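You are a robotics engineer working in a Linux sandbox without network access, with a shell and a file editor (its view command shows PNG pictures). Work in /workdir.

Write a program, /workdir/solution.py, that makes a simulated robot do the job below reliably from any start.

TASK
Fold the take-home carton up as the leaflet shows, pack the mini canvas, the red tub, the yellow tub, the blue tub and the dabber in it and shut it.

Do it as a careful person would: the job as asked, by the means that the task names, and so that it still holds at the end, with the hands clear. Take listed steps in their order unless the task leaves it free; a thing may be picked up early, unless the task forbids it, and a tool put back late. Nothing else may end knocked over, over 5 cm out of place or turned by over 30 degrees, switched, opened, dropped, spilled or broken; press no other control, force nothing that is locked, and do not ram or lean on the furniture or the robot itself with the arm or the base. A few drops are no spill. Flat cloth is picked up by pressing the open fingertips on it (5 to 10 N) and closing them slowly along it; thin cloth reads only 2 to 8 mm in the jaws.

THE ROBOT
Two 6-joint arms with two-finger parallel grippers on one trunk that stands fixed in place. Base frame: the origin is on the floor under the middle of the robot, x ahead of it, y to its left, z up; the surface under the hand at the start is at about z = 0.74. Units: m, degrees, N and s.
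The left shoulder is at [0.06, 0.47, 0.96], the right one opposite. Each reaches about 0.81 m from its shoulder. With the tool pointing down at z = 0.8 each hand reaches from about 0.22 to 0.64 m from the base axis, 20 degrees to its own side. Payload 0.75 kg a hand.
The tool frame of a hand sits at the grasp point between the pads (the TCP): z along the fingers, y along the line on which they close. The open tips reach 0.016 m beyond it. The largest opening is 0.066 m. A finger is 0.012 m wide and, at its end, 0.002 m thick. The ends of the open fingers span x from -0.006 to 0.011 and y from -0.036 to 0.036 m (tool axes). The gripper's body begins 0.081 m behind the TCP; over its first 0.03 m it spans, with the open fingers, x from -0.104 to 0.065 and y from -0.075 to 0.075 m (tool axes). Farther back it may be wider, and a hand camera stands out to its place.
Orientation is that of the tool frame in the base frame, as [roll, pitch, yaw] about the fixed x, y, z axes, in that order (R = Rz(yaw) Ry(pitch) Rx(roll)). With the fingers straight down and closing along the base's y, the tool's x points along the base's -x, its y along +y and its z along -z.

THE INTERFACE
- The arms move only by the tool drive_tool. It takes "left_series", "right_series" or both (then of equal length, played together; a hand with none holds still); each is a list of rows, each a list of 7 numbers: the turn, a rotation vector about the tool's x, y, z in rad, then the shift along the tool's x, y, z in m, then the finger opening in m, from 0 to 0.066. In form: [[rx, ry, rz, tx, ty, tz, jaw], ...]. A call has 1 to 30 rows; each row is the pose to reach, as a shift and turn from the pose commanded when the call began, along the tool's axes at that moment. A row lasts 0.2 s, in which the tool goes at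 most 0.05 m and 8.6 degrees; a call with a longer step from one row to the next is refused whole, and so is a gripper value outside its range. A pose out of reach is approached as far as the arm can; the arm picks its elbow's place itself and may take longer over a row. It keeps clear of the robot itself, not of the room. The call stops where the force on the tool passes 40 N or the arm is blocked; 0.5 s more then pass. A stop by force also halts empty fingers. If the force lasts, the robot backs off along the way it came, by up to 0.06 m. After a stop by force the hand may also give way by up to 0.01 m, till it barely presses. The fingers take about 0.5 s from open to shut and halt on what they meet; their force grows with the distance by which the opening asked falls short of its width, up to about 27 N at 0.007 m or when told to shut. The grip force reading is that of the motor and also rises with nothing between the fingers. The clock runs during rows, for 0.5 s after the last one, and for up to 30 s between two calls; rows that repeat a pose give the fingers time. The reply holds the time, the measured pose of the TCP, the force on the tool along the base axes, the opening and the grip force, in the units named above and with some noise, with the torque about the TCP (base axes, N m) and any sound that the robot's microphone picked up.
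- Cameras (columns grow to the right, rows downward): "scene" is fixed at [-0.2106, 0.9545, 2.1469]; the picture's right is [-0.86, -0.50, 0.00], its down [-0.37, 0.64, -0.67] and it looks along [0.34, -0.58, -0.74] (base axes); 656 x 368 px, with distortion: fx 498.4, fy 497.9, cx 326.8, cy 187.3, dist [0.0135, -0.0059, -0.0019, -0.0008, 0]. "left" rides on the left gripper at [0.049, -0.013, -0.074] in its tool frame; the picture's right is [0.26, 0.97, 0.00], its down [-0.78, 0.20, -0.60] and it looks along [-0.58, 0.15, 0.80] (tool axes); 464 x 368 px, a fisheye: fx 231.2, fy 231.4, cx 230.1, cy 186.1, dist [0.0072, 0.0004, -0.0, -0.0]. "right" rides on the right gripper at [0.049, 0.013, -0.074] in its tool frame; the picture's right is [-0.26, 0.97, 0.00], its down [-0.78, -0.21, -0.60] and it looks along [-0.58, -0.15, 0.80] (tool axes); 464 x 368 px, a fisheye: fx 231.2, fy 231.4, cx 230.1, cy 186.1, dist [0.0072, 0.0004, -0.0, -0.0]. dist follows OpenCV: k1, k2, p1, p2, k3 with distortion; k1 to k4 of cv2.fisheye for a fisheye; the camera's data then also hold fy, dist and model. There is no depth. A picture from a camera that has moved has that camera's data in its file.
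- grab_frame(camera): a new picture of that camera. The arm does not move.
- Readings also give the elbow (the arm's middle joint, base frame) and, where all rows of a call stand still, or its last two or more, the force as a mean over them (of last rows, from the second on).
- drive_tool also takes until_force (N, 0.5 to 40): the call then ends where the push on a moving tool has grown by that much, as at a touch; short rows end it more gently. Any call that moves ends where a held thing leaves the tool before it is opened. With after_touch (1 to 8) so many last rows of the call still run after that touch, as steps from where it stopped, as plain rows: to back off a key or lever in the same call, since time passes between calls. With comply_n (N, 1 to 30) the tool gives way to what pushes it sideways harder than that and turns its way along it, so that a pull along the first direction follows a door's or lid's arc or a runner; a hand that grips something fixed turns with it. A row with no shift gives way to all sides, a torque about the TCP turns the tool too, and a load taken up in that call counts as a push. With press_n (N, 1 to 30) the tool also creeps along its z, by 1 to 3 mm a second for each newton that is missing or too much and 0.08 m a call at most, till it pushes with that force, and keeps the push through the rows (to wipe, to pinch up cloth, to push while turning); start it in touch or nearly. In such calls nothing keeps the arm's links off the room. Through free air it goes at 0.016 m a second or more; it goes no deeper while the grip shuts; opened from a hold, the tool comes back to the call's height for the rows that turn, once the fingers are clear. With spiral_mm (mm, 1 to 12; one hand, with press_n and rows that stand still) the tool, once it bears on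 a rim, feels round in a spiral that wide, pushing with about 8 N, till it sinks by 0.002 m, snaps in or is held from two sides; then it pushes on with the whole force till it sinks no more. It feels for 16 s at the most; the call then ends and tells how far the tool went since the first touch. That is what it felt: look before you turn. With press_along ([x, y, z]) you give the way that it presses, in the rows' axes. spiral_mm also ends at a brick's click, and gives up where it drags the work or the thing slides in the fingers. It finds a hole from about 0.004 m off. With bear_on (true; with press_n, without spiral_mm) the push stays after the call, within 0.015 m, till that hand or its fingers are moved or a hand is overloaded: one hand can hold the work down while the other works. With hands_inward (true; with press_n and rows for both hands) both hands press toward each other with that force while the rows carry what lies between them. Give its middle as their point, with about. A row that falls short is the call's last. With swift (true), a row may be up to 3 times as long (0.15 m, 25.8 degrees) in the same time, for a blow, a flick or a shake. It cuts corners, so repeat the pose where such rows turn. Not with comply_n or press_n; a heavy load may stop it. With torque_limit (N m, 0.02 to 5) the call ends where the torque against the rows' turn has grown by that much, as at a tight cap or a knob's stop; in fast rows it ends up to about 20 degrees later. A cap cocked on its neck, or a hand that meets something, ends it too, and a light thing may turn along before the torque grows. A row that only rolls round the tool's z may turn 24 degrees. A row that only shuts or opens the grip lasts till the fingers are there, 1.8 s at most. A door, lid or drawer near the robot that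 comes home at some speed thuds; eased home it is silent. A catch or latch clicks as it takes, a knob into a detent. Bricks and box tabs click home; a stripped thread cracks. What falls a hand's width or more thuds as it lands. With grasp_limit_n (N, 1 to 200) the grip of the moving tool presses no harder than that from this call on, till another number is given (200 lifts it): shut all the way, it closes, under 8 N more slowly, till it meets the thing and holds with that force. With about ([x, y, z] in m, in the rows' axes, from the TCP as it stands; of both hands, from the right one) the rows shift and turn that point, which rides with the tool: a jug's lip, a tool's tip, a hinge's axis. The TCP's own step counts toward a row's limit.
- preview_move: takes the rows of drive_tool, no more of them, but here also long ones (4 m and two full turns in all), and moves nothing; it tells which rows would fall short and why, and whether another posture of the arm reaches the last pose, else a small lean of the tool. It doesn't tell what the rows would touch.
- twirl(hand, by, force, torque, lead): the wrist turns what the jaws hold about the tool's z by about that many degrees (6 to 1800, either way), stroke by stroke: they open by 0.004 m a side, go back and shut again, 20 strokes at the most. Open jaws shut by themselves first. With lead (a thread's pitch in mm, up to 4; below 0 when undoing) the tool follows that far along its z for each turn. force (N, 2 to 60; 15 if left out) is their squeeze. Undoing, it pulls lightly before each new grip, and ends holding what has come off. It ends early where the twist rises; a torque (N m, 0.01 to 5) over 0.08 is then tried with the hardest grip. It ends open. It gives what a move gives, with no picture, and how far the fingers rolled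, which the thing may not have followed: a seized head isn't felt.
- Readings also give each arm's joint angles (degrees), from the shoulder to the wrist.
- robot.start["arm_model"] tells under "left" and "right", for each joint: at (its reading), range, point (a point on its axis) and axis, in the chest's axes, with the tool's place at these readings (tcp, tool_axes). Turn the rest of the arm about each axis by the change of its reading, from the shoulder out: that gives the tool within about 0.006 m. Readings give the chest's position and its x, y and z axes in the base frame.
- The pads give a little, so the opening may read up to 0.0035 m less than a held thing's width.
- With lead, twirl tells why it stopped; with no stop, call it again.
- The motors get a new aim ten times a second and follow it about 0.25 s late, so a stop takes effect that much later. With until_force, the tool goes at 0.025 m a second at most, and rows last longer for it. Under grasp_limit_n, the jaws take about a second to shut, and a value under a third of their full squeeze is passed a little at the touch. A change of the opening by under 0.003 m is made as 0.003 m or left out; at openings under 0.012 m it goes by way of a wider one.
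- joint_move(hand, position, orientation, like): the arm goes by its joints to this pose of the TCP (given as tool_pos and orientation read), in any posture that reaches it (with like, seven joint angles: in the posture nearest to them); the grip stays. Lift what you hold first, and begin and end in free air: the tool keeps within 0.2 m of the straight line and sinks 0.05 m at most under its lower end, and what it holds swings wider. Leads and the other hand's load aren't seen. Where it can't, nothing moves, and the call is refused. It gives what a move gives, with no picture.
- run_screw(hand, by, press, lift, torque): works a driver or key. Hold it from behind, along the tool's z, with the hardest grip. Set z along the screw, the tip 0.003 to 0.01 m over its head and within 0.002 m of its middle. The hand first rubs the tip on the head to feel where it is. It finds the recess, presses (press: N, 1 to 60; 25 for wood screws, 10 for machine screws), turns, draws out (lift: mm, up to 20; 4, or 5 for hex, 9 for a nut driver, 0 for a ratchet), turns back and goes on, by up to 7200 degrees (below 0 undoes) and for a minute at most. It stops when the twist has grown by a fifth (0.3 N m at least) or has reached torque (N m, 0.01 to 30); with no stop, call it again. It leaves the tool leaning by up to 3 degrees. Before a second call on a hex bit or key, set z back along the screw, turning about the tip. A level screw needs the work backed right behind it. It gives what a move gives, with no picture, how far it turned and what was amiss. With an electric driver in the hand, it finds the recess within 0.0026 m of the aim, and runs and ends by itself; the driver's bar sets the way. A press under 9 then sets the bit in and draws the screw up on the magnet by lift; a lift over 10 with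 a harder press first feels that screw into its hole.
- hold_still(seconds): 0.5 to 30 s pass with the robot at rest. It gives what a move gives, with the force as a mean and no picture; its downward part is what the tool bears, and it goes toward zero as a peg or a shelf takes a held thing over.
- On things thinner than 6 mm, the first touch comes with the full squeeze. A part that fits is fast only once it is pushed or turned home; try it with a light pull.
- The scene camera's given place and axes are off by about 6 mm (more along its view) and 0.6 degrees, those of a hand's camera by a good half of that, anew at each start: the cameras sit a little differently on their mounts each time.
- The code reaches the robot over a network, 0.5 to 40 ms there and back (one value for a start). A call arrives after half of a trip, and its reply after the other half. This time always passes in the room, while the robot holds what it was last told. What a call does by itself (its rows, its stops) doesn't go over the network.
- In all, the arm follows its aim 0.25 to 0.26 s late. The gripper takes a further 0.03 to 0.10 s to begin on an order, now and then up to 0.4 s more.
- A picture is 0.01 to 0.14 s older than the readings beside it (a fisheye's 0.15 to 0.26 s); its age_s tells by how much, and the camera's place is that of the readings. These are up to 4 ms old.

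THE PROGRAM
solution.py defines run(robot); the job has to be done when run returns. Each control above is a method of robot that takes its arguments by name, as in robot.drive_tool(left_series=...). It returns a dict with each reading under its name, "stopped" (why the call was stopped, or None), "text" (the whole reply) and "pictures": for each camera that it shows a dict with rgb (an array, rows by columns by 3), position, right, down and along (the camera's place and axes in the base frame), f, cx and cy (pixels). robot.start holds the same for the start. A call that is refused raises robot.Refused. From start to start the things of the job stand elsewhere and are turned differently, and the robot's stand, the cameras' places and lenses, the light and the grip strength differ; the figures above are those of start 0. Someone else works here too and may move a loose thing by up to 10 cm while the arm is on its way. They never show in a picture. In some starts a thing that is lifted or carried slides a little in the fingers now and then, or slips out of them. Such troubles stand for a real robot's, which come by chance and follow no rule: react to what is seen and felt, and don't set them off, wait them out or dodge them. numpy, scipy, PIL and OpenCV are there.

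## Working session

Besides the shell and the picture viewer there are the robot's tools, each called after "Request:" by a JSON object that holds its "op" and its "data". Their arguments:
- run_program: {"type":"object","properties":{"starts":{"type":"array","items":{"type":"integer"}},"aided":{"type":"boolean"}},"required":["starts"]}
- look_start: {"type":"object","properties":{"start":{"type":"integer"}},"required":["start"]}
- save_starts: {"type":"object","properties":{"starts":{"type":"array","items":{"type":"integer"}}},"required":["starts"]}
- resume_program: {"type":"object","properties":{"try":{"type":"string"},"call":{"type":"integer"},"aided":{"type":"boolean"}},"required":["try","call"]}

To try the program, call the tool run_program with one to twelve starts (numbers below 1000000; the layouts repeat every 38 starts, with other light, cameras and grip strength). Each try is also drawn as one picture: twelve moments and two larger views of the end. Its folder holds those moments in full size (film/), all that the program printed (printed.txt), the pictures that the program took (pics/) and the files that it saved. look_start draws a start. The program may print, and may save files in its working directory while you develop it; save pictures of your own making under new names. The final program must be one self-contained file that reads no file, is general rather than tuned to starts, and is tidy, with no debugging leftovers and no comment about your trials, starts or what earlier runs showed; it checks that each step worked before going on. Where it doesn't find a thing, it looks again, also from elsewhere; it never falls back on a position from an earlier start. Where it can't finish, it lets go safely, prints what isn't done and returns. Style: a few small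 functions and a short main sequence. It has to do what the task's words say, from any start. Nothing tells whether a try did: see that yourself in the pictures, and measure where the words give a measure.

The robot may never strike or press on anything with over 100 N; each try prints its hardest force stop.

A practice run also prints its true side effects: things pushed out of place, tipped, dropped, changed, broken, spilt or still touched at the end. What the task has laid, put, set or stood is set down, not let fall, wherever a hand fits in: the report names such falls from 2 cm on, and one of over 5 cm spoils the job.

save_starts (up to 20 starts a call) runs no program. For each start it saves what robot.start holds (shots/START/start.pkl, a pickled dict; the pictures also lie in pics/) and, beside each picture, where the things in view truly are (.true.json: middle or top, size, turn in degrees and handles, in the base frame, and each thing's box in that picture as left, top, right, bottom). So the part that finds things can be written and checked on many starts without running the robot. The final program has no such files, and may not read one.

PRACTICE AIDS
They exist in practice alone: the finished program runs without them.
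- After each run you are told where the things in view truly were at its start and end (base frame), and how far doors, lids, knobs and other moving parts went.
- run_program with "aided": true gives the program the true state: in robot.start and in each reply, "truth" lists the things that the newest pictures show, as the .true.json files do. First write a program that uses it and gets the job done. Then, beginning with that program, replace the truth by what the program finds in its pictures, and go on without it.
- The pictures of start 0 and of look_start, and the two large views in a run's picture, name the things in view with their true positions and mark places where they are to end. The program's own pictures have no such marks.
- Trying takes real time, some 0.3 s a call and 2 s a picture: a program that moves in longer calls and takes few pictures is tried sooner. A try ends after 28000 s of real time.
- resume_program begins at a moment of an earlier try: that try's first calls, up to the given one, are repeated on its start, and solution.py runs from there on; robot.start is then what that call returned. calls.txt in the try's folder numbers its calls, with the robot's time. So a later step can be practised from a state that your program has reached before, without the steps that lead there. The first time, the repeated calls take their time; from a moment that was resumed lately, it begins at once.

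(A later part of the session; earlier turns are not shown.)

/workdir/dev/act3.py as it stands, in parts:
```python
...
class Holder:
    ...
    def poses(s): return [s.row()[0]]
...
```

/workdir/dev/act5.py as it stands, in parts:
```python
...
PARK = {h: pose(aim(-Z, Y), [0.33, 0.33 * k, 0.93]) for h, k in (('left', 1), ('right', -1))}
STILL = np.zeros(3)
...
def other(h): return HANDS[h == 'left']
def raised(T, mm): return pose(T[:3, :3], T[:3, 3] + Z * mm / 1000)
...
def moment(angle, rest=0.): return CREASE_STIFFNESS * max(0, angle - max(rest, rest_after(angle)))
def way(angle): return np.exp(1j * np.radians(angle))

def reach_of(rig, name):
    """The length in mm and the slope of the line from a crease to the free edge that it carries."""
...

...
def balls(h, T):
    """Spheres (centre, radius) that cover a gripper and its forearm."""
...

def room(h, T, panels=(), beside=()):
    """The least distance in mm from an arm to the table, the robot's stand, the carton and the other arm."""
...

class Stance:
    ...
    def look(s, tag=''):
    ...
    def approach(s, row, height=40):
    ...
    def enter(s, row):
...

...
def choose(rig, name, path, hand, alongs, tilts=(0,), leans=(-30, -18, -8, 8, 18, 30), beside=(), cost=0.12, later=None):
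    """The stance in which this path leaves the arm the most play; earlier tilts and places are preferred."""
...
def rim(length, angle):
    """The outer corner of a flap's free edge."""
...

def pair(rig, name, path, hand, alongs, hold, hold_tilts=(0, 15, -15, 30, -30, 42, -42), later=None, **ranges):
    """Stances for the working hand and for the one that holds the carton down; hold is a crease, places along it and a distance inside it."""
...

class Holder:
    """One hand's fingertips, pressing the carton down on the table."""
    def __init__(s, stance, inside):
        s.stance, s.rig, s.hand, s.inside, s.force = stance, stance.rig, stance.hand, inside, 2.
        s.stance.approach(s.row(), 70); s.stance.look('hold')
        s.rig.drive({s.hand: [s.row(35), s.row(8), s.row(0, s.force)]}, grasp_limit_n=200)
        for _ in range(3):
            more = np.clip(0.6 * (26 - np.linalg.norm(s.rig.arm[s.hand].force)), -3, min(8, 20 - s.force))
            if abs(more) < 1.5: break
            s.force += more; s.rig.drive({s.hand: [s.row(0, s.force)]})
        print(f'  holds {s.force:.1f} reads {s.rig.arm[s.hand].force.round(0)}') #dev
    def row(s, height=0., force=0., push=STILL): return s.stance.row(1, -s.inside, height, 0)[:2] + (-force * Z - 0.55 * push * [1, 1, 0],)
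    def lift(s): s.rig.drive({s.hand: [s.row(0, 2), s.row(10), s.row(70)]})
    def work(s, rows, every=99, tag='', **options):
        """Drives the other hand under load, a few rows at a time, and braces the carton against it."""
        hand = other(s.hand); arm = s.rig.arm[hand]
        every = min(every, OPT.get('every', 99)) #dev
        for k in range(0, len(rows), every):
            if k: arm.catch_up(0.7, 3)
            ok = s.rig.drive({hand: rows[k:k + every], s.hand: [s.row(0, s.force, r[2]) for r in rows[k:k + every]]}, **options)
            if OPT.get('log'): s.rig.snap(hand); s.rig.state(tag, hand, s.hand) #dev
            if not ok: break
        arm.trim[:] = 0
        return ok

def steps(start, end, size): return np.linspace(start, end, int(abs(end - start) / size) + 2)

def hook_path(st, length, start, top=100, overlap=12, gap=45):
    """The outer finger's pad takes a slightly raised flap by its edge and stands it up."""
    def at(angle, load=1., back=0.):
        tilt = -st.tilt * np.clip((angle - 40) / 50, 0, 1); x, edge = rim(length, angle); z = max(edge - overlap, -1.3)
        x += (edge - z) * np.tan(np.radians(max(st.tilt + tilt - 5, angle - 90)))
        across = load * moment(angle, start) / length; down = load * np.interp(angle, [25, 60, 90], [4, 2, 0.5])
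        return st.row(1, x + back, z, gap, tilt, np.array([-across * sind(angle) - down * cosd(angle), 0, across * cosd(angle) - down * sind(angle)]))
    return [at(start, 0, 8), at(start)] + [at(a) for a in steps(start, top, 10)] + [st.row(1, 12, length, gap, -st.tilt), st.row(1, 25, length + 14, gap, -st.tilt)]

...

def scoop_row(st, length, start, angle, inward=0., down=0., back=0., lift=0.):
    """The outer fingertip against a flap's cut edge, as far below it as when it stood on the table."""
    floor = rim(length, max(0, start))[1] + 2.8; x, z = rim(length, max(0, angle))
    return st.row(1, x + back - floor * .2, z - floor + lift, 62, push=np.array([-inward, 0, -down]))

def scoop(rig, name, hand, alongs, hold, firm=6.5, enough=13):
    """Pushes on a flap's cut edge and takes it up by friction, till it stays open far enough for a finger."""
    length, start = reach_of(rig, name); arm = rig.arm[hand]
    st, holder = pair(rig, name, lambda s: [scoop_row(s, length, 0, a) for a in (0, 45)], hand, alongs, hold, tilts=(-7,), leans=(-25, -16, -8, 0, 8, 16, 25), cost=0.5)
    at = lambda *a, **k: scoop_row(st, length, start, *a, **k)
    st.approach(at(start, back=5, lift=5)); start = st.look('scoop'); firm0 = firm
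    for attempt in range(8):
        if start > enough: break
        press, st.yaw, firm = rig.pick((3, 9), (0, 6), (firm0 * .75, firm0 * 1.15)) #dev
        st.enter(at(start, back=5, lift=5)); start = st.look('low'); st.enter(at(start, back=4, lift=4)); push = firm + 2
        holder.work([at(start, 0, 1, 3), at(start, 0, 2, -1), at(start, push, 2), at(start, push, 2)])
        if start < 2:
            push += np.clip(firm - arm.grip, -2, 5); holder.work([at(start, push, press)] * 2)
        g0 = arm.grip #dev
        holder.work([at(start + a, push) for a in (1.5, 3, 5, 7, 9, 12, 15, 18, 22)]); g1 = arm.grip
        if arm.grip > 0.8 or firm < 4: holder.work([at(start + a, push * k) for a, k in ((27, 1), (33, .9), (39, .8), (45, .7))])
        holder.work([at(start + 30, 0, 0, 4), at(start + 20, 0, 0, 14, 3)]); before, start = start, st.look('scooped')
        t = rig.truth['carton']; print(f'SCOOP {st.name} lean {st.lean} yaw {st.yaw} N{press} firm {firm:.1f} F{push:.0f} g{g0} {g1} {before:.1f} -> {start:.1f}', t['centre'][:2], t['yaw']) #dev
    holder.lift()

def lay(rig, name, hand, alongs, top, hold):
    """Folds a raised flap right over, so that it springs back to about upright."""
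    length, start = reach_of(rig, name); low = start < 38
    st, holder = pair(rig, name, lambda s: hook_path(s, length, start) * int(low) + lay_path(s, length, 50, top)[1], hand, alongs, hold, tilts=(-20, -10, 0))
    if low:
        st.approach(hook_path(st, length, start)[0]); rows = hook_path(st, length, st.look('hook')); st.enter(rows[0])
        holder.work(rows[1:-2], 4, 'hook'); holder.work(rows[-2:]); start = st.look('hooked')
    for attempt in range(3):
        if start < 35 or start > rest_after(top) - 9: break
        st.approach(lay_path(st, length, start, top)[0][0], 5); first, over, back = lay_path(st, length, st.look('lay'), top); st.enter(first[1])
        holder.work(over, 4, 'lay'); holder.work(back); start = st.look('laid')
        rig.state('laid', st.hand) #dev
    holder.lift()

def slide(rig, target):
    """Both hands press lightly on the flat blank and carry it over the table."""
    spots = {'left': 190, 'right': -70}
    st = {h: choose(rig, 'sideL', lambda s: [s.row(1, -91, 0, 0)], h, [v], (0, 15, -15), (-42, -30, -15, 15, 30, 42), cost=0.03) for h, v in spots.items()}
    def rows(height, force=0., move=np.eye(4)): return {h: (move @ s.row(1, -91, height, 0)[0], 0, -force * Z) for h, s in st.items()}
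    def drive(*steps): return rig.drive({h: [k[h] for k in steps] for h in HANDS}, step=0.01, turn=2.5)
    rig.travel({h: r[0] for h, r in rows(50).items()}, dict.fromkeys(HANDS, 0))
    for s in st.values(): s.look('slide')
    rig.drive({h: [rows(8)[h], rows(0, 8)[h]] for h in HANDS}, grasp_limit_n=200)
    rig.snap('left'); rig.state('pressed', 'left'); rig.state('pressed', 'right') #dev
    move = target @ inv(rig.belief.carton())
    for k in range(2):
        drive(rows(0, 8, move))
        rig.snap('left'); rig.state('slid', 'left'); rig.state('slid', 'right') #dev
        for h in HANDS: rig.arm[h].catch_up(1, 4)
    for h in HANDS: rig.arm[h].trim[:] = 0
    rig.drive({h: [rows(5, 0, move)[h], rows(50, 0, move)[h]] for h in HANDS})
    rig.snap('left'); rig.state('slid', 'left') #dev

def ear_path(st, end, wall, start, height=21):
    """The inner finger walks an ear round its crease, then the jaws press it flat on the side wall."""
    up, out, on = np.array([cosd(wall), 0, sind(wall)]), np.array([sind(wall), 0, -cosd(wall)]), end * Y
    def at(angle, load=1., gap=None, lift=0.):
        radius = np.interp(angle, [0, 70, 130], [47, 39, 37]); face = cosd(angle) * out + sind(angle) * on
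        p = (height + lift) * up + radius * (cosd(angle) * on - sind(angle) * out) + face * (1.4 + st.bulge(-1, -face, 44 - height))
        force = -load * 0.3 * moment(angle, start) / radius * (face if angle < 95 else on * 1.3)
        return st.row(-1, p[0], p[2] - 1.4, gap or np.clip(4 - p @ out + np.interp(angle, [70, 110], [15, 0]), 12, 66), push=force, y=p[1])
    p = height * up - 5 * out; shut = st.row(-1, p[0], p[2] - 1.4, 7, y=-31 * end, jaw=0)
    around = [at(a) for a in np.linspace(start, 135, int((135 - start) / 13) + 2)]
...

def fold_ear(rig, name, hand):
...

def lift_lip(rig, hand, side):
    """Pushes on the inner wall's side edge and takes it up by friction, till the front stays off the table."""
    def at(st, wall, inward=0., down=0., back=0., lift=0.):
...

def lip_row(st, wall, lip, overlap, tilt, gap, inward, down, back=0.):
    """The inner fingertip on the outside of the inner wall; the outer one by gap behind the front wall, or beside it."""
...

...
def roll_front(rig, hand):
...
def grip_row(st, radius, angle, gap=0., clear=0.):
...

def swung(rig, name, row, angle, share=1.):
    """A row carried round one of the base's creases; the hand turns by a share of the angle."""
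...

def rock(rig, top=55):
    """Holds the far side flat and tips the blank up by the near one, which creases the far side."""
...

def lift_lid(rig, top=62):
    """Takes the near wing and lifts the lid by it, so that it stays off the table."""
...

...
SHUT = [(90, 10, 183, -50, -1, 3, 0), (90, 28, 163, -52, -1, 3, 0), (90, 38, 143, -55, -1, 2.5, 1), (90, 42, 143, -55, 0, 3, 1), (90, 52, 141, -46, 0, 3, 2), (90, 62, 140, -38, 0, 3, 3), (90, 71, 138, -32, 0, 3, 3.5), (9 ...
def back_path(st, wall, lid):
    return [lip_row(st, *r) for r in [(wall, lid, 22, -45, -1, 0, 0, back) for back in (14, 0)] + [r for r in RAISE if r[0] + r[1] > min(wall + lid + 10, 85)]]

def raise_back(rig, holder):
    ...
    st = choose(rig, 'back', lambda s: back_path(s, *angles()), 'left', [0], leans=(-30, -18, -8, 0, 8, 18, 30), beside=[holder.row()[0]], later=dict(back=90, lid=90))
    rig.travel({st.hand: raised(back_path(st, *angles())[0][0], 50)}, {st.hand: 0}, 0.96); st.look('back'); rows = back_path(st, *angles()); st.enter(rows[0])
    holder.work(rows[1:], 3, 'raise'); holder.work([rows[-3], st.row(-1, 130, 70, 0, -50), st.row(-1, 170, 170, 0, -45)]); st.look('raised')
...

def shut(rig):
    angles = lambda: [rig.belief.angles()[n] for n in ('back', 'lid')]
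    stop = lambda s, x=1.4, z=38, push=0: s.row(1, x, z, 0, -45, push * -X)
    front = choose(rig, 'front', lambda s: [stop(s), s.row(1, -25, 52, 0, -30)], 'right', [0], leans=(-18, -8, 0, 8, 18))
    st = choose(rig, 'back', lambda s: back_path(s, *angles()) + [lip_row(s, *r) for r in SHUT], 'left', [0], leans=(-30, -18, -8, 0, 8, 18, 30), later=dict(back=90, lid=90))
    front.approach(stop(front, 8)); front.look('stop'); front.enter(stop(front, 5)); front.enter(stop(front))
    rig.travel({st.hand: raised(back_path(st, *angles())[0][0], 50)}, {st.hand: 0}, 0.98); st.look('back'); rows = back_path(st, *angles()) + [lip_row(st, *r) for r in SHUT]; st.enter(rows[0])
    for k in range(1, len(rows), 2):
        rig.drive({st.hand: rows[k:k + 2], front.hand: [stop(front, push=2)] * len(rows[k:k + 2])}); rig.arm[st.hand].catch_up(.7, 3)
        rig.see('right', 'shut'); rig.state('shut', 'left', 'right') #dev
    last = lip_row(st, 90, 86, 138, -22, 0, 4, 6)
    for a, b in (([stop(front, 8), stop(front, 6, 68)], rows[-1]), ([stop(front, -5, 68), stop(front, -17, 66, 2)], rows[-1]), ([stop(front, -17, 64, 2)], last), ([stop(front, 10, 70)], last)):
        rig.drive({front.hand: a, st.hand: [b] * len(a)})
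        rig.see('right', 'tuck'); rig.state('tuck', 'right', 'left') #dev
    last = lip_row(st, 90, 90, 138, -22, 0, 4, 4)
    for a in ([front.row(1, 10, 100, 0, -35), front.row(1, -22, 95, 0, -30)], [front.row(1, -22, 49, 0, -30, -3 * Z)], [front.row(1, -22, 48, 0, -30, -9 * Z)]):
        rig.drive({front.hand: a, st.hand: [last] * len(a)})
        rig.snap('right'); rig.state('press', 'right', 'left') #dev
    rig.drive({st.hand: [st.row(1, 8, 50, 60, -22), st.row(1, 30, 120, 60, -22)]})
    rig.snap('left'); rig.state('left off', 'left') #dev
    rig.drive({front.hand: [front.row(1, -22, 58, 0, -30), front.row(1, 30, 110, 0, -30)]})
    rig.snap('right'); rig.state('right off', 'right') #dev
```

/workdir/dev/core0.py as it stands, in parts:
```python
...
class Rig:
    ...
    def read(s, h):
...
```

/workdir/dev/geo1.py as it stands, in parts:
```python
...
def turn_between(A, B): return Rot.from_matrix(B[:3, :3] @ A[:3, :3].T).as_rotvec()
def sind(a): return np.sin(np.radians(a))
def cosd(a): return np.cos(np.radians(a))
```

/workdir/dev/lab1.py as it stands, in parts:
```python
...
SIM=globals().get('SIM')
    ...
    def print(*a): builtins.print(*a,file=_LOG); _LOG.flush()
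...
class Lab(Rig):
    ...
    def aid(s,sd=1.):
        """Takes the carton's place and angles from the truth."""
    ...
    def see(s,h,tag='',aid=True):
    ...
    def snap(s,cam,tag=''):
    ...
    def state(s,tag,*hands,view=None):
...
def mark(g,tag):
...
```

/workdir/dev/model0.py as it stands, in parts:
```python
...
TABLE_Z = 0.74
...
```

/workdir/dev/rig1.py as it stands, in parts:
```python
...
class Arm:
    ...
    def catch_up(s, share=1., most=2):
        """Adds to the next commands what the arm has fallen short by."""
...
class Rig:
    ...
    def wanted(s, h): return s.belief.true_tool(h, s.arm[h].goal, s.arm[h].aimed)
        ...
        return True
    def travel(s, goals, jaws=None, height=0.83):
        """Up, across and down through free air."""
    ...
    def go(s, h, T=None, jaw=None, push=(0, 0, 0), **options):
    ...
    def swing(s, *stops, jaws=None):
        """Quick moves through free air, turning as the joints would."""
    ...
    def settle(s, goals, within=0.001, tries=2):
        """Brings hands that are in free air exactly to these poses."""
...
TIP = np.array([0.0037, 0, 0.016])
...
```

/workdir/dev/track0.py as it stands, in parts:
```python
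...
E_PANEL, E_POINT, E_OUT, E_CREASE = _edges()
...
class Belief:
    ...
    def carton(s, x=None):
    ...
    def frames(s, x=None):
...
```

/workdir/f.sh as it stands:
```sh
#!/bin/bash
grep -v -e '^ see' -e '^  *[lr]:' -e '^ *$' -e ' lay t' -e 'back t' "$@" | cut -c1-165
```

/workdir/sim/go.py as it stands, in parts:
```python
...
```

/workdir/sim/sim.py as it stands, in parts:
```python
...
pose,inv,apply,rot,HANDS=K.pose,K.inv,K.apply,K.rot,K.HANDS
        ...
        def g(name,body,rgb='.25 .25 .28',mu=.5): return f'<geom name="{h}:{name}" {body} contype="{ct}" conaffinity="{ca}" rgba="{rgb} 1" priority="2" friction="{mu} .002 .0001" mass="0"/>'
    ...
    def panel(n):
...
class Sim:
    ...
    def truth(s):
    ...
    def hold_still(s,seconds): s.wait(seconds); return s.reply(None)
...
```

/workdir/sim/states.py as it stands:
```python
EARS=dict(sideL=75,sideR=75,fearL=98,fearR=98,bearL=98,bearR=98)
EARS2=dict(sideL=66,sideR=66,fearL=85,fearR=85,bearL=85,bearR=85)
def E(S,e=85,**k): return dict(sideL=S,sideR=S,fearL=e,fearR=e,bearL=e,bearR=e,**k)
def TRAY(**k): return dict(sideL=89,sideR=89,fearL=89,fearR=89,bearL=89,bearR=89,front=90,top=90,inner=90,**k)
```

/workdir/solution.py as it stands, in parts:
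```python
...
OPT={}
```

View /workdir/scratch/a.png

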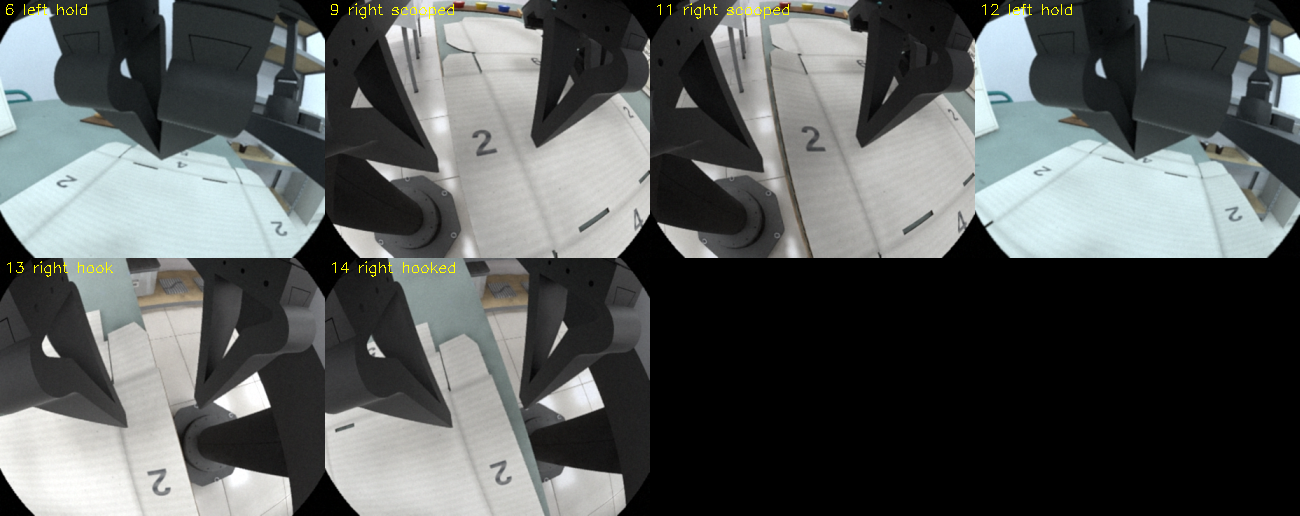

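```bash
cd /workdir; python3 - <<'EOF'
s=open('dev/act5.py').read()
def cut(a,b):
    global s
    i=s.index(a); j=s.index(b,i) if b else len(s); s=s[:i]+'@@'+s[j:]
def put(t):
    global s
    s=s.replace('@@',t.lstrip('\n')+'\n')
cut('class Holder:','def steps(')
put('''
def bear(rig, rows, reading):
    """Presses the fingertips down at these places till each arm's force reading is about that."""
    force = {h: max(2, -rig.arm[h].push[2]) for h in rows}
    for _ in range(4):
        more = {h: np.clip(0.6 * (reading - np.linalg.norm(rig.arm[h].force)), -3, min(7, 22 - force[h])) for h in rows}
        if max(map(abs, more.values())) < 1.5: break
        force = {h: force[h] + more[h] for h in rows}
        if not rig.drive({h: [(*row[:2], -force[h] * Z)] for h, row in rows.items()}): break
    print('  bears', *[f'{force[h]:.1f} reads {rig.arm[h].force.round(0)}' for h in rows]) #dev
    return force

class Holder:
    """One hand's fingertips, pressing the carton down on the table."""
    def __init__(s, stance, inside):
        s.stance, s.rig, s.hand, s.inside = stance, stance.rig, stance.hand, inside
        s.stance.approach(s.row(), 70); s.stance.look('hold')
        s.rig.drive({s.hand: [s.row(35), s.row(8), s.row(0, 2)]}, grasp_limit_n=200)
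        s.force = bear(s.rig, {s.hand: s.row()}, 26)[s.hand]
    def row(s, height=0., force=0., push=STILL): return s.stance.row(1, -s.inside, height, 0)[:2] + (-force * Z - 0.55 * push * [1, 1, 0],)
    def lift(s): s.rig.drive({s.hand: [s.row(0, 2), s.row(10), s.row(70)]})
    def work(s, rows, every=99, tag='', **options):
        """Drives the other hand under load, a few rows at a time, and braces the carton against it."""
        hand = other(s.hand); arm = s.rig.arm[hand]
        every = min(every, OPT.get('every', 99)) #dev
        for k in range(0, len(rows), every):
            if k and np.linalg.norm(arm.force) < 22: arm.catch_up(0.7, 3)
            ok = s.rig.drive({hand: rows[k:k + every], s.hand: [s.row(0, s.force, r[2]) for r in rows[k:k + every]]}, **options)
            if OPT.get('log'): s.rig.snap(hand); s.rig.state(tag, hand, s.hand) #dev
            if not ok: break
        arm.trim[:] = 0
        return ok
''')
cut('def hook_path(','def slide(')
put('''
def scoop_row(st, length, start, angle, inward=0., down=0., back=0., lift=0.):
    """The outer finger's pad against a flap's cut edge, the tip a little below it."""
    overlap = max(min(13, rim(length, max(0, start))[1] + 2.8), np.interp(angle, [42, 72], [0, 13])); x, z = rim(length, max(0, angle))
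    return st.row(1, x + back + overlap * np.tan(np.radians(max(-12, angle - 90))), z - overlap + lift, 62, push=np.array([-inward, 0, -down]))

def scoop(rig, name, hand, alongs, hold):
    """Pushes on a flap's cut edge, takes it up by friction and stands it up."""
    length, start = reach_of(rig, name); arm = rig.arm[hand]
    st, holder = pair(rig, name, lambda s: [scoop_row(s, length, 0, a) for a in (0, 45, 100)], hand, alongs, hold, tilts=(-7,), leans=(-25, -16, -8, 0, 8, 16, 25), cost=0.5 if start < 10 else 0.15)
    at = lambda *a, **k: scoop_row(st, length, start, *a, **k)
    st.approach(at(start, back=5, lift=5)); start = st.look('scoop')
    for attempt in range(4):
        if start > 38: break
        press, push = (9, 3)[attempt % 2] * (start < 2), np.interp(start, [2, 20], [9.5, 5])
        st.enter(at(start, back=6, lift=5)); start = st.look('low'); st.enter(at(start, back=5, lift=4))
        holder.work([at(start, 0, 1, 4), at(start, 0, 2 * (start < 10), -1), at(start, push, 2 * (start < 10))] + [at(start, push, 2 * (start < 10))])
        if start < 2:
            push += np.clip(7.5 - arm.grip, -2, 4); holder.work([at(start, push, press)] * 2)
        g0 = arm.grip #dev
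        holder.work([at(start + a, push) for a in (1.5, 3, 5, 7, 9, 12, 15, 18, 22)]); g1 = arm.grip
        if arm.grip > 0.8 or start > 10:
            holder.work([at(a, np.interp(a, [22, 45, 70], [push, .7 * push, 3.5])) for a in steps(start + 28, 100, 7)], 6)
            holder.work([st.row(1, 12, length, 62), st.row(1, 25, length + 14, 62), st.row(1, length + 8, length + 10, 62)])
        else: holder.work([at(start + 30, 0, 0, 4), at(start + 20, 0, 0, 14, 3)])
        before, start = start, st.look('scooped')
        t = rig.truth['carton']; print(f'SCOOP {st.name} lean {st.lean} N{press} F{push:.0f} g{g0} {g1} {before:.1f} -> {start:.1f}', t['centre'][:2], t['yaw']) #dev
    holder.lift()

def lay_path(st, length, start, top):
    """The back of the shut fingers bears on a flap's edge and presses it right over."""
    def at(angle, load=1., back=0., lift=0.):
        tilt = np.clip((angle - 80) / 2, max(st.tilt, -12), 18); face = max(angle, 112 + tilt); overlap = np.interp(angle, [90, 130], [17, 9])
        p = (length - 1.4j) * way(angle) - overlap * way(face) + 2.2 * sind(face)
        force = load * moment(angle, start) / length / cosd(face - angle) * np.interp(angle, [125, 135], [1, 1.25])
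        return st.row(-1, p.real + back, p.imag - 1.4 + lift, 0, tilt - st.tilt, force * np.array([-sind(face), 0, cosd(face)]))
    return [at(start, 0, 9, 22), at(start, 0, 8)], [at(a) for a in steps(start, top, 11)] + [at(top)], [at(130, .4), at(95, 0), at(85, 0, 6, 35)]

def lay(rig, name, hand, alongs, top, hold):
    """Folds a raised flap right over, so that it springs back to about upright; a side takes both hands for the last of it."""
    length, start = reach_of(rig, name); both = name.startswith('side')
    st, holder = pair(rig, name, lambda s: lay_path(s, length, 50, top)[1], hand, alongs, hold, tilts=(-10, 0))
    st.approach(lay_path(st, length, start, top)[0][0], 5); first, over, back = lay_path(st, length, st.look('lay'), top); st.enter(first[1])
    if holder.work(over, 4, 'lay') and both:
        down = {hand: lay_path(st, length, start, 160)[1][-1]}; on = lambda z: holder.stance.row(1, -38, z, 0)
        bear(rig, down, 28); rig.snap(hand); rig.state('one', hand) #dev
        rig.drive({holder.hand: [holder.row(0, 2), holder.row(15), holder.row(38), on(38), on(20)]})
        down[holder.hand] = on(12)
        for reading in (27, 33):
            bear(rig, down, reading); rig.snap(hand); rig.state('two', hand) #dev
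        rig.drive({holder.hand: [on(14), on(45), holder.row(45), holder.row(8), holder.row(0, holder.force)], hand: [(*down[hand][:2], -6 * Z)] * 5})
    holder.work(back); st.look('laid')
    rig.state('laid', st.hand) #dev
    holder.lift()
''')
cut('def slide(','def ear_path(')
put('''
def slide(rig, target):
    """Both hands press lightly on the carton and carry it over the table."""
    spots = {'left': [190, 170], 'right': [-55, -40]}
    moves = [np.eye(4), target @ inv(rig.belief.carton())]
    def path(s): return [(move @ s.row(1, -91, 0, 0)[0],) for move in moves]
    st = {h: choose(rig, 'sideL', path, h, v, (0, 15, -15), (-42, -30, -15, 15, 30, 42), cost=0.03) for h, v in spots.items()}
    def row(s, height, force=0., move=np.eye(4)):
        T = s.row(1, -91, height, 0)[0]; shift = apply(move @ T, TIP) - apply(T, TIP)
        return move @ T, 0, force * (0.3 * shift / (np.linalg.norm(shift) + 0.01) - Z)
    rig.travel({h: row(s, 60)[0] for h, s in st.items()}, dict.fromkeys(HANDS, 0))
    for s in st.values(): s.look('slide')
    move = target @ inv(rig.belief.carton())
    rig.drive({h: [row(s, 20)] for h, s in st.items()}, grasp_limit_n=200); rig.settle({h: row(s, 20)[0] for h, s in st.items()}, 0.004, 1)
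    rig.drive({h: [row(s, 6), row(s, 0, 7)] for h, s in st.items()})
    rig.drive({h: [row(s, 0, 7, move)] * 2 for h, s in st.items()}, step=0.01, turn=2.5)
    rig.drive({h: [row(s, 5, 0, move), row(s, 60, 0, move)] for h, s in st.items()})
    rig.snap('left'); rig.state(f'slid to {target[:2, 3]}', 'left') #dev
''')
cut('def lift_lip(','def lip_row(')
put('')
cut('def rock(','def lift_lid(')
put('''
def rock(rig, name, hand, along, hold, top, share=1.):
    """Holds a panel flat and tips the rest of the carton up by its near side, which creases that panel."""
    def path(st):
        angle = rig.belief.angles()['sideL']; held = grip_row(st, 26, angle)
        arc = lambda *angles: [swung(rig, name, held, -a, share) for a in angles]
        return [grip_row(st, 26, angle, 30)], [held] * 2, arc(*np.linspace(5, top, 9), top * .75, top * .5), arc(top * .3, 5, 0) + [grip_row(st, 26, angle, 30), grip_row(st, 26, angle, 30, 50)]
    st, holder = pair(rig, 'sideL', lambda s: sum(path(s), []), hand, [along], hold, leans=(-30, -18, -8, 8, 18, 30), hold_tilts=(0, -15))
    st.approach(path(st)[0][0]); st.look('rock'); first, grip, up, down = path(st); st.enter(first[0])
    holder.work(grip, grasp_limit_n=12, tag='grip'); holder.work(up, 99, 'rock'); holder.lift()
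    rig.drive({st.hand: down}); st.look('rocked')
    rig.state('rocked', st.hand) #dev
''')
cut('SHUT = ','def back_path(')
put('''
SHUT = [(57, 20, 135, -50, -1, .5, 0), (72, 28, 135, -50, -1, 1, 0), (83, 35, 135, -50, -1, 1.3, .7), (90, 42, 135, -45, -1, 1.5, 1.2), (90, 52, 135, -40, -1, 1.5, 1.6), (90, 62, 135, -35, -1, 1.5, 2.2), (90, 70, 135, -30, -1, 1.5, 2.6), (90, 77, 135, -26, -1, 1.5, 3)]''')
cut('def shut(',None)
put('''
def shut(rig):
    angles = lambda: [rig.belief.angles()[n] for n in ('back', 'lid')]
    stop = lambda s, x=1.4, z=38, push=0: s.row(1, x, z, 0, -45, push * -X)
    def path(s):
        wall, lid = angles()
        return [lip_row(s, *r) for r in [(wall, lid, 135, -50, -1, 0, 0, back) for back in (22, 0)] + [r for r in SHUT if r[0] + r[1] > wall + lid + 8]]
    front = choose(rig, 'front', lambda s: [stop(s), s.row(1, -25, 52, 0, -30)], 'right', [0], leans=(-18, -8, 0, 8, 18))
    st = choose(rig, 'back', path, 'left', [0], leans=(-30, -18, -8, 0, 8, 18, 30), later=dict(back=90, lid=90))
    front.approach(stop(front, 8)); front.look('stop'); front.enter(stop(front, 5)); front.enter(stop(front))
    outside = st.row(-1, 190, 150, 0, -50)
    rig.travel({st.hand: outside[0]}, {st.hand: 0}); st.look('back'); rows = path(st); st.enter(rows[0])
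    for k in range(1, len(rows), 2):
        rig.drive({st.hand: rows[k:k + 2], front.hand: [stop(front, push=1)] * len(rows[k:k + 2])}); rig.arm[st.hand].catch_up(.7, 3)
        rig.see('right', 'shut'); rig.state('shut', 'left', 'right') #dev
    mark(rig, 'over') #dev
    last = lip_row(st, 90, 86, 135, -22, -1, 2, 4)
    for a, b in (([stop(front, 8), stop(front, 6, 68)], rows[-1]), ([stop(front, -5, 68), stop(front, -17, 66, 2)], rows[-1]), ([stop(front, -17, 64, 2)], last), ([stop(front, 10, 70)], last)):
        rig.drive({front.hand: a, st.hand: [b] * len(a)})
        rig.see('right', 'tuck'); rig.state('tuck', 'right', 'left') #dev
    last = lip_row(st, 90, 90, 135, -22, -1, 2, 4)
    for a in ([front.row(1, 10, 100, 0, -35), front.row(1, -22, 95, 0, -30)], [front.row(1, -22, 49, 0, -30, -3 * Z)], [front.row(1, -22, 48, 0, -30, -9 * Z)]):
        rig.drive({front.hand: a, st.hand: [last] * len(a)})
        rig.snap('right'); rig.state('press', 'right', 'left') #dev
    mark(rig, 'pressed') #dev
    rig.drive({st.hand: [st.row(-1, -48, 60, 0, -22), st.row(-1, 60, 120, 0, -22)]})
    rig.snap('left'); rig.state('left off', 'left') #dev
    rig.drive({front.hand: [front.row(1, -22, 58, 0, -30), front.row(1, 30, 110, 0, -30)]})
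    rig.snap('right'); rig.state('right off', 'right') #dev''')
s=s.replace("{st.hand: 0}, 0.96); st.look('back'); rows = back_path","{st.hand: 0}); st.look('back'); rows = back_path")
open('dev/act6.py','w').write(s)

r=open('dev/rig1.py').read()
i=r.index('    def travel('); j=r.index('    def go(')
r=r[:i]+'''    def travel(s, goals, jaws=None):
        """Up, across and down through free air."""
        for h in HANDS:
            near = h not in goals and any(room(h, s.wanted(h), [], [balls(k, T)]) < 25 for k, T in goals.items())
            if near and not s.arm[h].push.any(): goals = {**goals, h: PARK[h]}
        starts = {h: s.wanted(h) for h in goals}; card = np.einsum('nij,nj->ni', s.belief.frames()[E_PANEL, :3], np.c_[E_POINT, np.ones(len(E_POINT))])
        def above(h, T):
            line = np.linspace(apply(starts[h], TIP), apply(goals[h], TIP), 12); near = np.linalg.norm(card[:, None, :2] - line[:, :2], axis=2).min(1) < 0.07
            return raised(T, max(0, card[near, 2].max(initial=0.795) + 0.035 - apply(T, TIP)[2]) * 1000)
        far = any(np.linalg.norm((T - starts[h])[:2, 3]) > 0.02 or np.linalg.norm(turn_between(T, starts[h])) > 0.6 for h, T in goals.items())
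        s.swing(*([{h: above(h, T) for h, T in poses.items()} for poses in (starts, goals)] if far else []), goals, jaws=jaws)
'''+r[j:]
open('dev/rig1.py','w').write(r)
EOF
cat > dev/h2.py <<'EOF'
def place(g,x,y,tol=.015):
    for _ in range(2):
        C=g.belief.carton()
        if not OPT.get('fixed') and (np.hypot(C[0,3]-x,C[1,3]-y)>tol or abs(C[1,0])>.1): slide(g,pose(np.eye(3),[x,y,TABLE_Z])); g.aid()
def main(g):
    A=lambda n:g.belief.angles()[n]
    def do(tag,done,op,at=None,tries=3):
        for k in range(tries):
            if done(): break
            if at: place(g,*at)
            op(); g.aid(); mark(g,tag)
        assert done(),tag
        if OPT.get('upto')==tag: raise KeyboardInterrupt
    NEAR,FAR,LID=(.405,-.07),(.37,-.06),(.385,-.11)
    try:
        if not hasattr(g,'begun'): g.begun=1; g.swing(PARK)
        if A('fearL')<30:
            do('scoopL',lambda:A('sideL')>38,lambda:scoop(g,'sideL','right',[-20,-40,-60,0],('sideL',[-20,0,20,40],115)),NEAR)
            do('sideL',lambda:A('sideL')>70,lambda:lay(g,'sideL','right',[-40,-60],148,('sideL',[40,20,60,0],91)),(*NEAR,.025))
            do('rockR',lambda:A('sideR')>10,lambda:rock(g,'sideR','right',-55,('sideR',[75],-16),55),(*NEAR,.03))
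            do('scoopR',lambda:A('sideR')>38,lambda:scoop(g,'sideR','right',[-60,-40],('sideR',[40,20,60,0],91)),FAR)
            do('sideR',lambda:A('sideR')>70,lambda:lay(g,'sideR','right',[-40,-60],148,('sideR',[40,20,60,0],91)),(*FAR,.025))
        for n,hand,at in (('fearR','right',(*FAR,.025)),('bearR','left',FAR),('fearL','right',(.41,-.07)),('bearL','left',(.41,-.07,.025))):
            do(n,lambda:A(n)>65,lambda:fold_ear(g,n,hand),at,2)
        OPT['log']=1
        do('lip',lambda:A('front')>8,lambda:rock(g,'front','left',45,('front',[0],-22),48,.6),None,2)
        do('front',lambda:A('inner')>75,lambda:roll_front(g,'right'),None,1)
        OPT['log']=OPT.get('wl',0)
        for n in ('wingR','wingL','flap'):
            do('scoop'+n,lambda:A(n)>38,lambda:scoop(g,n,'left',*(([0,-30,30],(n,[0,-20,20],135)) if n=='flap' else ([215,235],(n,[195,175,155],110)))),(*LID,.02))
            do(n,lambda:A(n)>75,lambda:lay(g,n,'left',*(([0,-30,30],172,(n,[0,-20,20],150)) if n=='flap' else ([240,255,270],170,(n,[200,180,160],100)))),(*LID,.025),2)
        OPT['log']=1
        do('back',lambda:A('back')>30,lambda:raise_back(g,lift_lid(g)),None,1)
        shut(g); mark(g,'shut')
        g.robot.hold_still(seconds=3); g.swing(PARK); SIM or g.snap('scene'); g.snap('left'); g.snap('right'); g.state('end','left')
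    except KeyboardInterrupt: pass
EOF
time python3 sim/go.py act6,h2 "C=(.405,-.07,0),off=1,edge=.26,cols=7,mu_f=.6,mu_t=.4,ear=1,neg=-100,opts=dict(upto='front',view=dict(az=-8,el=14,at=(0,-60,40),width=.5,size=(220,180)))" | ./f.sh | grep -v stance
```

```text
  bears 11.9 reads [-7. 10. 21.]
SCOOP sideL lean 0 N9 F13 g5.3 4.4 0.1 -> 19.2 [0.417, -0.072] 3
SCOOP sideL lean 0 N0 F5 g2.3 2.0 19.5 -> 48.2 [0.418, -0.072] 3
== mark 29 scoopL
  bears 12.3 reads [-7. 10. 22.]
  bears 19.6 reads [-5. -2. 25.]
#45 one t=46.2 | r [-77 -54 15] e[-6 1 -1] F[-5 -2 25] gap 0.0/18 | sideL=143 fearL=-5 bearL=-5 | [0.432, -0.07, 0.741] 5 0
  bears 22.0 reads [-3.  1. 15.] 22.0 reads [-6.  5. 26.]
#51 two t=50.7 | r [-96 -55  1] e[-11  0 -16] F[-2 1 15] gap 0.0/17 | sideL=130 fearL=-0 bearL=-0 | [0.444, -0.068, 0.742] 6 0
  bears 22.0 reads [-3.  1. 15.] 22.0 reads [-6.  5. 26.]
#52 two t=50.7 | r [-96 -55  1] e[-11  0 -16] F[-2 1 15] gap 0.0/17 | | [0.444, -0.068, 0.742] 6 0
#55 laid t=54.8 | r [-156 -46  70] e[-1 -0 -0] F[4 5 -8] gap 0.0/17 | sideL=79 | [0.456, -0.068, 0.742] 8 0
== mark 56 sideL
#64 slid to [0.405 -0.07 ] t=63.0 | l [-11 186 64] e[-0 -1 0] F[1 -2 -6] gap 0.0/17 | | [0.435, -0.069, 0.741] 6 0
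#72 slid to [0.405 -0.07 ] t=69.0 | l [-9 185 64] e[-0 -0 0] F[1 -1 -6] gap 0.0/17 | | [0.43, -0.069, 0.741] 5 0
  bears 12.8 reads [-9.  9. 20.]
#85 rocked t=84.7 | r [-107 -54  77] e[-0 -0 -0] F[6 7 -9] gap 30.0/0 | sideR=19 wingR=16 | [0.432, -0.068, 0.741] 5 0
        {('left:housing', 'lid'): np.float64(1.2), ('left:rail', 'lid'): np.float64(5.7)}
== mark 85 rockR
#93 slid to [0.37 -0.06] t=91.7 | l [-24 188 64] e[-0 -0 0] F[1 -2 -7] gap 0.0/17 | | [0.403, -0.062, 0.742] 3 0
#101 slid to [0.37 -0.06] t=97.7 | l [-11 186 64] e[-0 -0 0] F[1 -2 -7] gap 0.0/17 | | [0.39, -0.06, 0.742] 3 0
  bears 14.2 reads [-5.  8. 23.]
SCOOP sideR lean 25 N0 F5 g1.3 1.6 19.3 -> 44.6 [0.386, -0.061] 1
== mark 119 scoopR
  bears 12.7 reads [-6. 10. 22.]
  bears 19.2 reads [-0. -2. 26.]
#135 one t=129.0 | r [70 -53 20] e[9 1 2] F[-0 -2 26] gap 0.0/18 | sideR=145 fearR=-7 bearR=-8 | [0.382, -0.062, 0.741] 0 0
  bears 22.0 reads [ 2. -0. 22.] 21.7 reads [-2.  5. 24.]
#141 two t=133.5 | r [86 -56  9] e[6 -3 -9] F[2 0 22] gap 0.0/19 | sideR=143 fearR=-5 bearR=-5 | [0.365, -0.061, 0.741] -2 0
  bears 22.0 reads [ 2. -0. 22.] 21.7 reads [-2.  5. 24.]
#142 two t=133.5 | r [86 -56  9] e[6 -3 -9] F[2 0 22] gap 0.0/19 | | [0.365, -0.061, 0.741] -2 0
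#145 laid t=137.8 | r [149 -48 64] e[0 -1 -0] F[-4 -4 4] gap 0.0/17 | sideR=79 fearR=0 bearR=-0 | [0.35, -0.059, 0.742] -4 0
== mark 146 sideR
  bears 14.0 reads [-5.  8. 23.]
#160 eared t=152.3 | r [97 -113  64] e[0 -0 0] F[0 1 -6] gap 50.8/0 | fearR=100 | [0.351, -0.059, 0.742] -4 0
== mark 161 fearR
#169 slid to [0.37 -0.06] t=160.0 | l [4 187 64] e[1 1 0] F[1 -2 -7] gap 0.0/17 | | [0.357, -0.06, 0.741] -3 0
  bears 14.3 reads [-3. -4. 23.]
#183 eared t=173.2 | l [95 110 70] e[0 0 0] F[1 -2 -5] gap 51.9/0 | bearR=100 | [0.357, -0.06, 0.742] -3 0
== mark 184 bearR
#192 slid to [0.41 -0.07] t=181.1 | l [10 182 64] e[0 0 0] F[1 -2 -6] gap 0.0/17 | | [0.391, -0.066, 0.741] -3 0
#200 slid to [0.41 -0.07] t=186.9 | l [4 185 64] e[2 1 0] F[1 -1 -6] gap 0.0/17 | | [0.401, -0.068, 0.742] -2 0
  bears 14.4 reads [-4.  7. 23.]
#213 eared t=201.2 | r [-96 -114  65] e[-0 -0 -0] F[6  5 -10] gap 50.6/0 | fearL=100 | [0.401, -0.068, 0.741] -2 0
== mark 214 fearL
  bears 14.1 reads [-3. -4. 23.]
#227 eared t=217.2 | l [-96 110 66] e[-0 0 -0] F[4 -7 -8] gap 51.7/0 | bearL=100 | [0.401, -0.068, 0.741] -2 0
== mark 228 bearL
  bears 16.5 reads [-3. -2. 25.]
#240 grip t=228.5 | l [-96 43 28] e[1 2 -1] F[-2 2 4] gap 2.6/12 | hold 25 | | [0.401, -0.068, 0.742] -2 0
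#242 rock t=231.6 | l [-96 29 80] e[1 3 -3] F[4 -6 -7] gap 2.7/12 | hold 25 | front=22 back=-11 lid=-8 sideL=81 | [0.401, -0.076, 0.778] -2 22
#245 rocked t=235.2 | l [-105  43  79] e[-1 0 0] F[4 -8 -7] gap 30.0/0 | front=17 back=0 lid=-0 sideL=79 | [0.399, -0.071, 0.741] -2 0
== mark 245 lip
  bears 14.1 reads [-4.  7. 23.]
#256 over t=246.7 | r [-3 -175  45] e[2 -1 1] F[-0 -1 -6] gap 0.0/12 | hold 23 | front=29 top=8 inner=7 | [0.399, -0.071, 0.741] -2 0
#258 over t=247.8 | r [-5 -123  78] e[-0 3 2] F[-4 -6 5] gap 0.0/12 | hold 22 | front=58 top=22 inner=15 | [0.399, -0.071, 0.742] -2 0
#260 over t=248.7 | r [-6 -111  58] e[-1 3 1] F[1 -1 6] gap 43.8/0 | hold 22 | top=43 inner=36 | [0.399, -0.071, 0.742] -2 0
#262 over t=249.6 | r [-6 -92 61] e[-1 0 0] F[-4 -7 7] gap 43.4/1 | hold 22 | front=81 top=31 inner=25 | [0.399, -0.071, 0.741] -2 0
#264 over t=250.7 | r [-6 -81 54] e[-1 2 1] F[-0 -3 -2] gap 50.5/1 | hold 21 | front=91 top=34 inner=28 | [0.399, -0.07, 0.741] -2 0
#266 over t=252.0 | r [-6 -77 43] e[-1 2 -1] F[-3 -6 9] gap 45.7/0 | hold 21 | top=48 inner=46 sideL=84 fearL=102 sideR=84 fearR=102 | [0.399, -0.07, 0.741] -2 0
#268 over t=253.3 | r [-6 -80 32] e[-1 2 -2] F[-3 -5 10] gap 36.5/2 | hold 21 | top=64 inner=62 sideL=87 fearL=94 sideR=87 fearR=94 | [0.399, -0.07, 0.741] -2 0
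#270 over t=254.2 | r [-5 -85 24] e[-0 1 3] F[-4 -5 11] gap 25.4/3 | hold 21 | front=88 top=76 inner=76 fearL=90 fearR=90 | [0.399, -0.07, 0.741] -2 0
#272 over t=254.9 | r [-4 -89 13] e[1 2 2] F[0 -1 10] gap 17.6/4 | hold 21 | top=83 inner=85 sideL=89 sideR=89 | [0.399, -0.07, 0.741] -2 0
   !! 273 sound: a click
#274 pinch t=255.8 | r [-3 -93 15] e[-1 1 -9] F[5  3 -14] gap 8.5/16 | hold 21 | front=90 top=90 inner=91 | [0.398, -0.071, 0.743] -3 1
       top>fearL[0,0,-1] top>fearR[0,0,-1] 
#277 rolled t=257.1 | r [-2 -95 79] e[0 -0 0] F[-0 1 -6] gap 30.0/0 | | [0.398, -0.07, 0.741] -3 0
== mark 278 front
== mark 278 end
wall 98.0 peak 27
real	1m39.019s
user	2m1.560s
sys	0m1.899s
```

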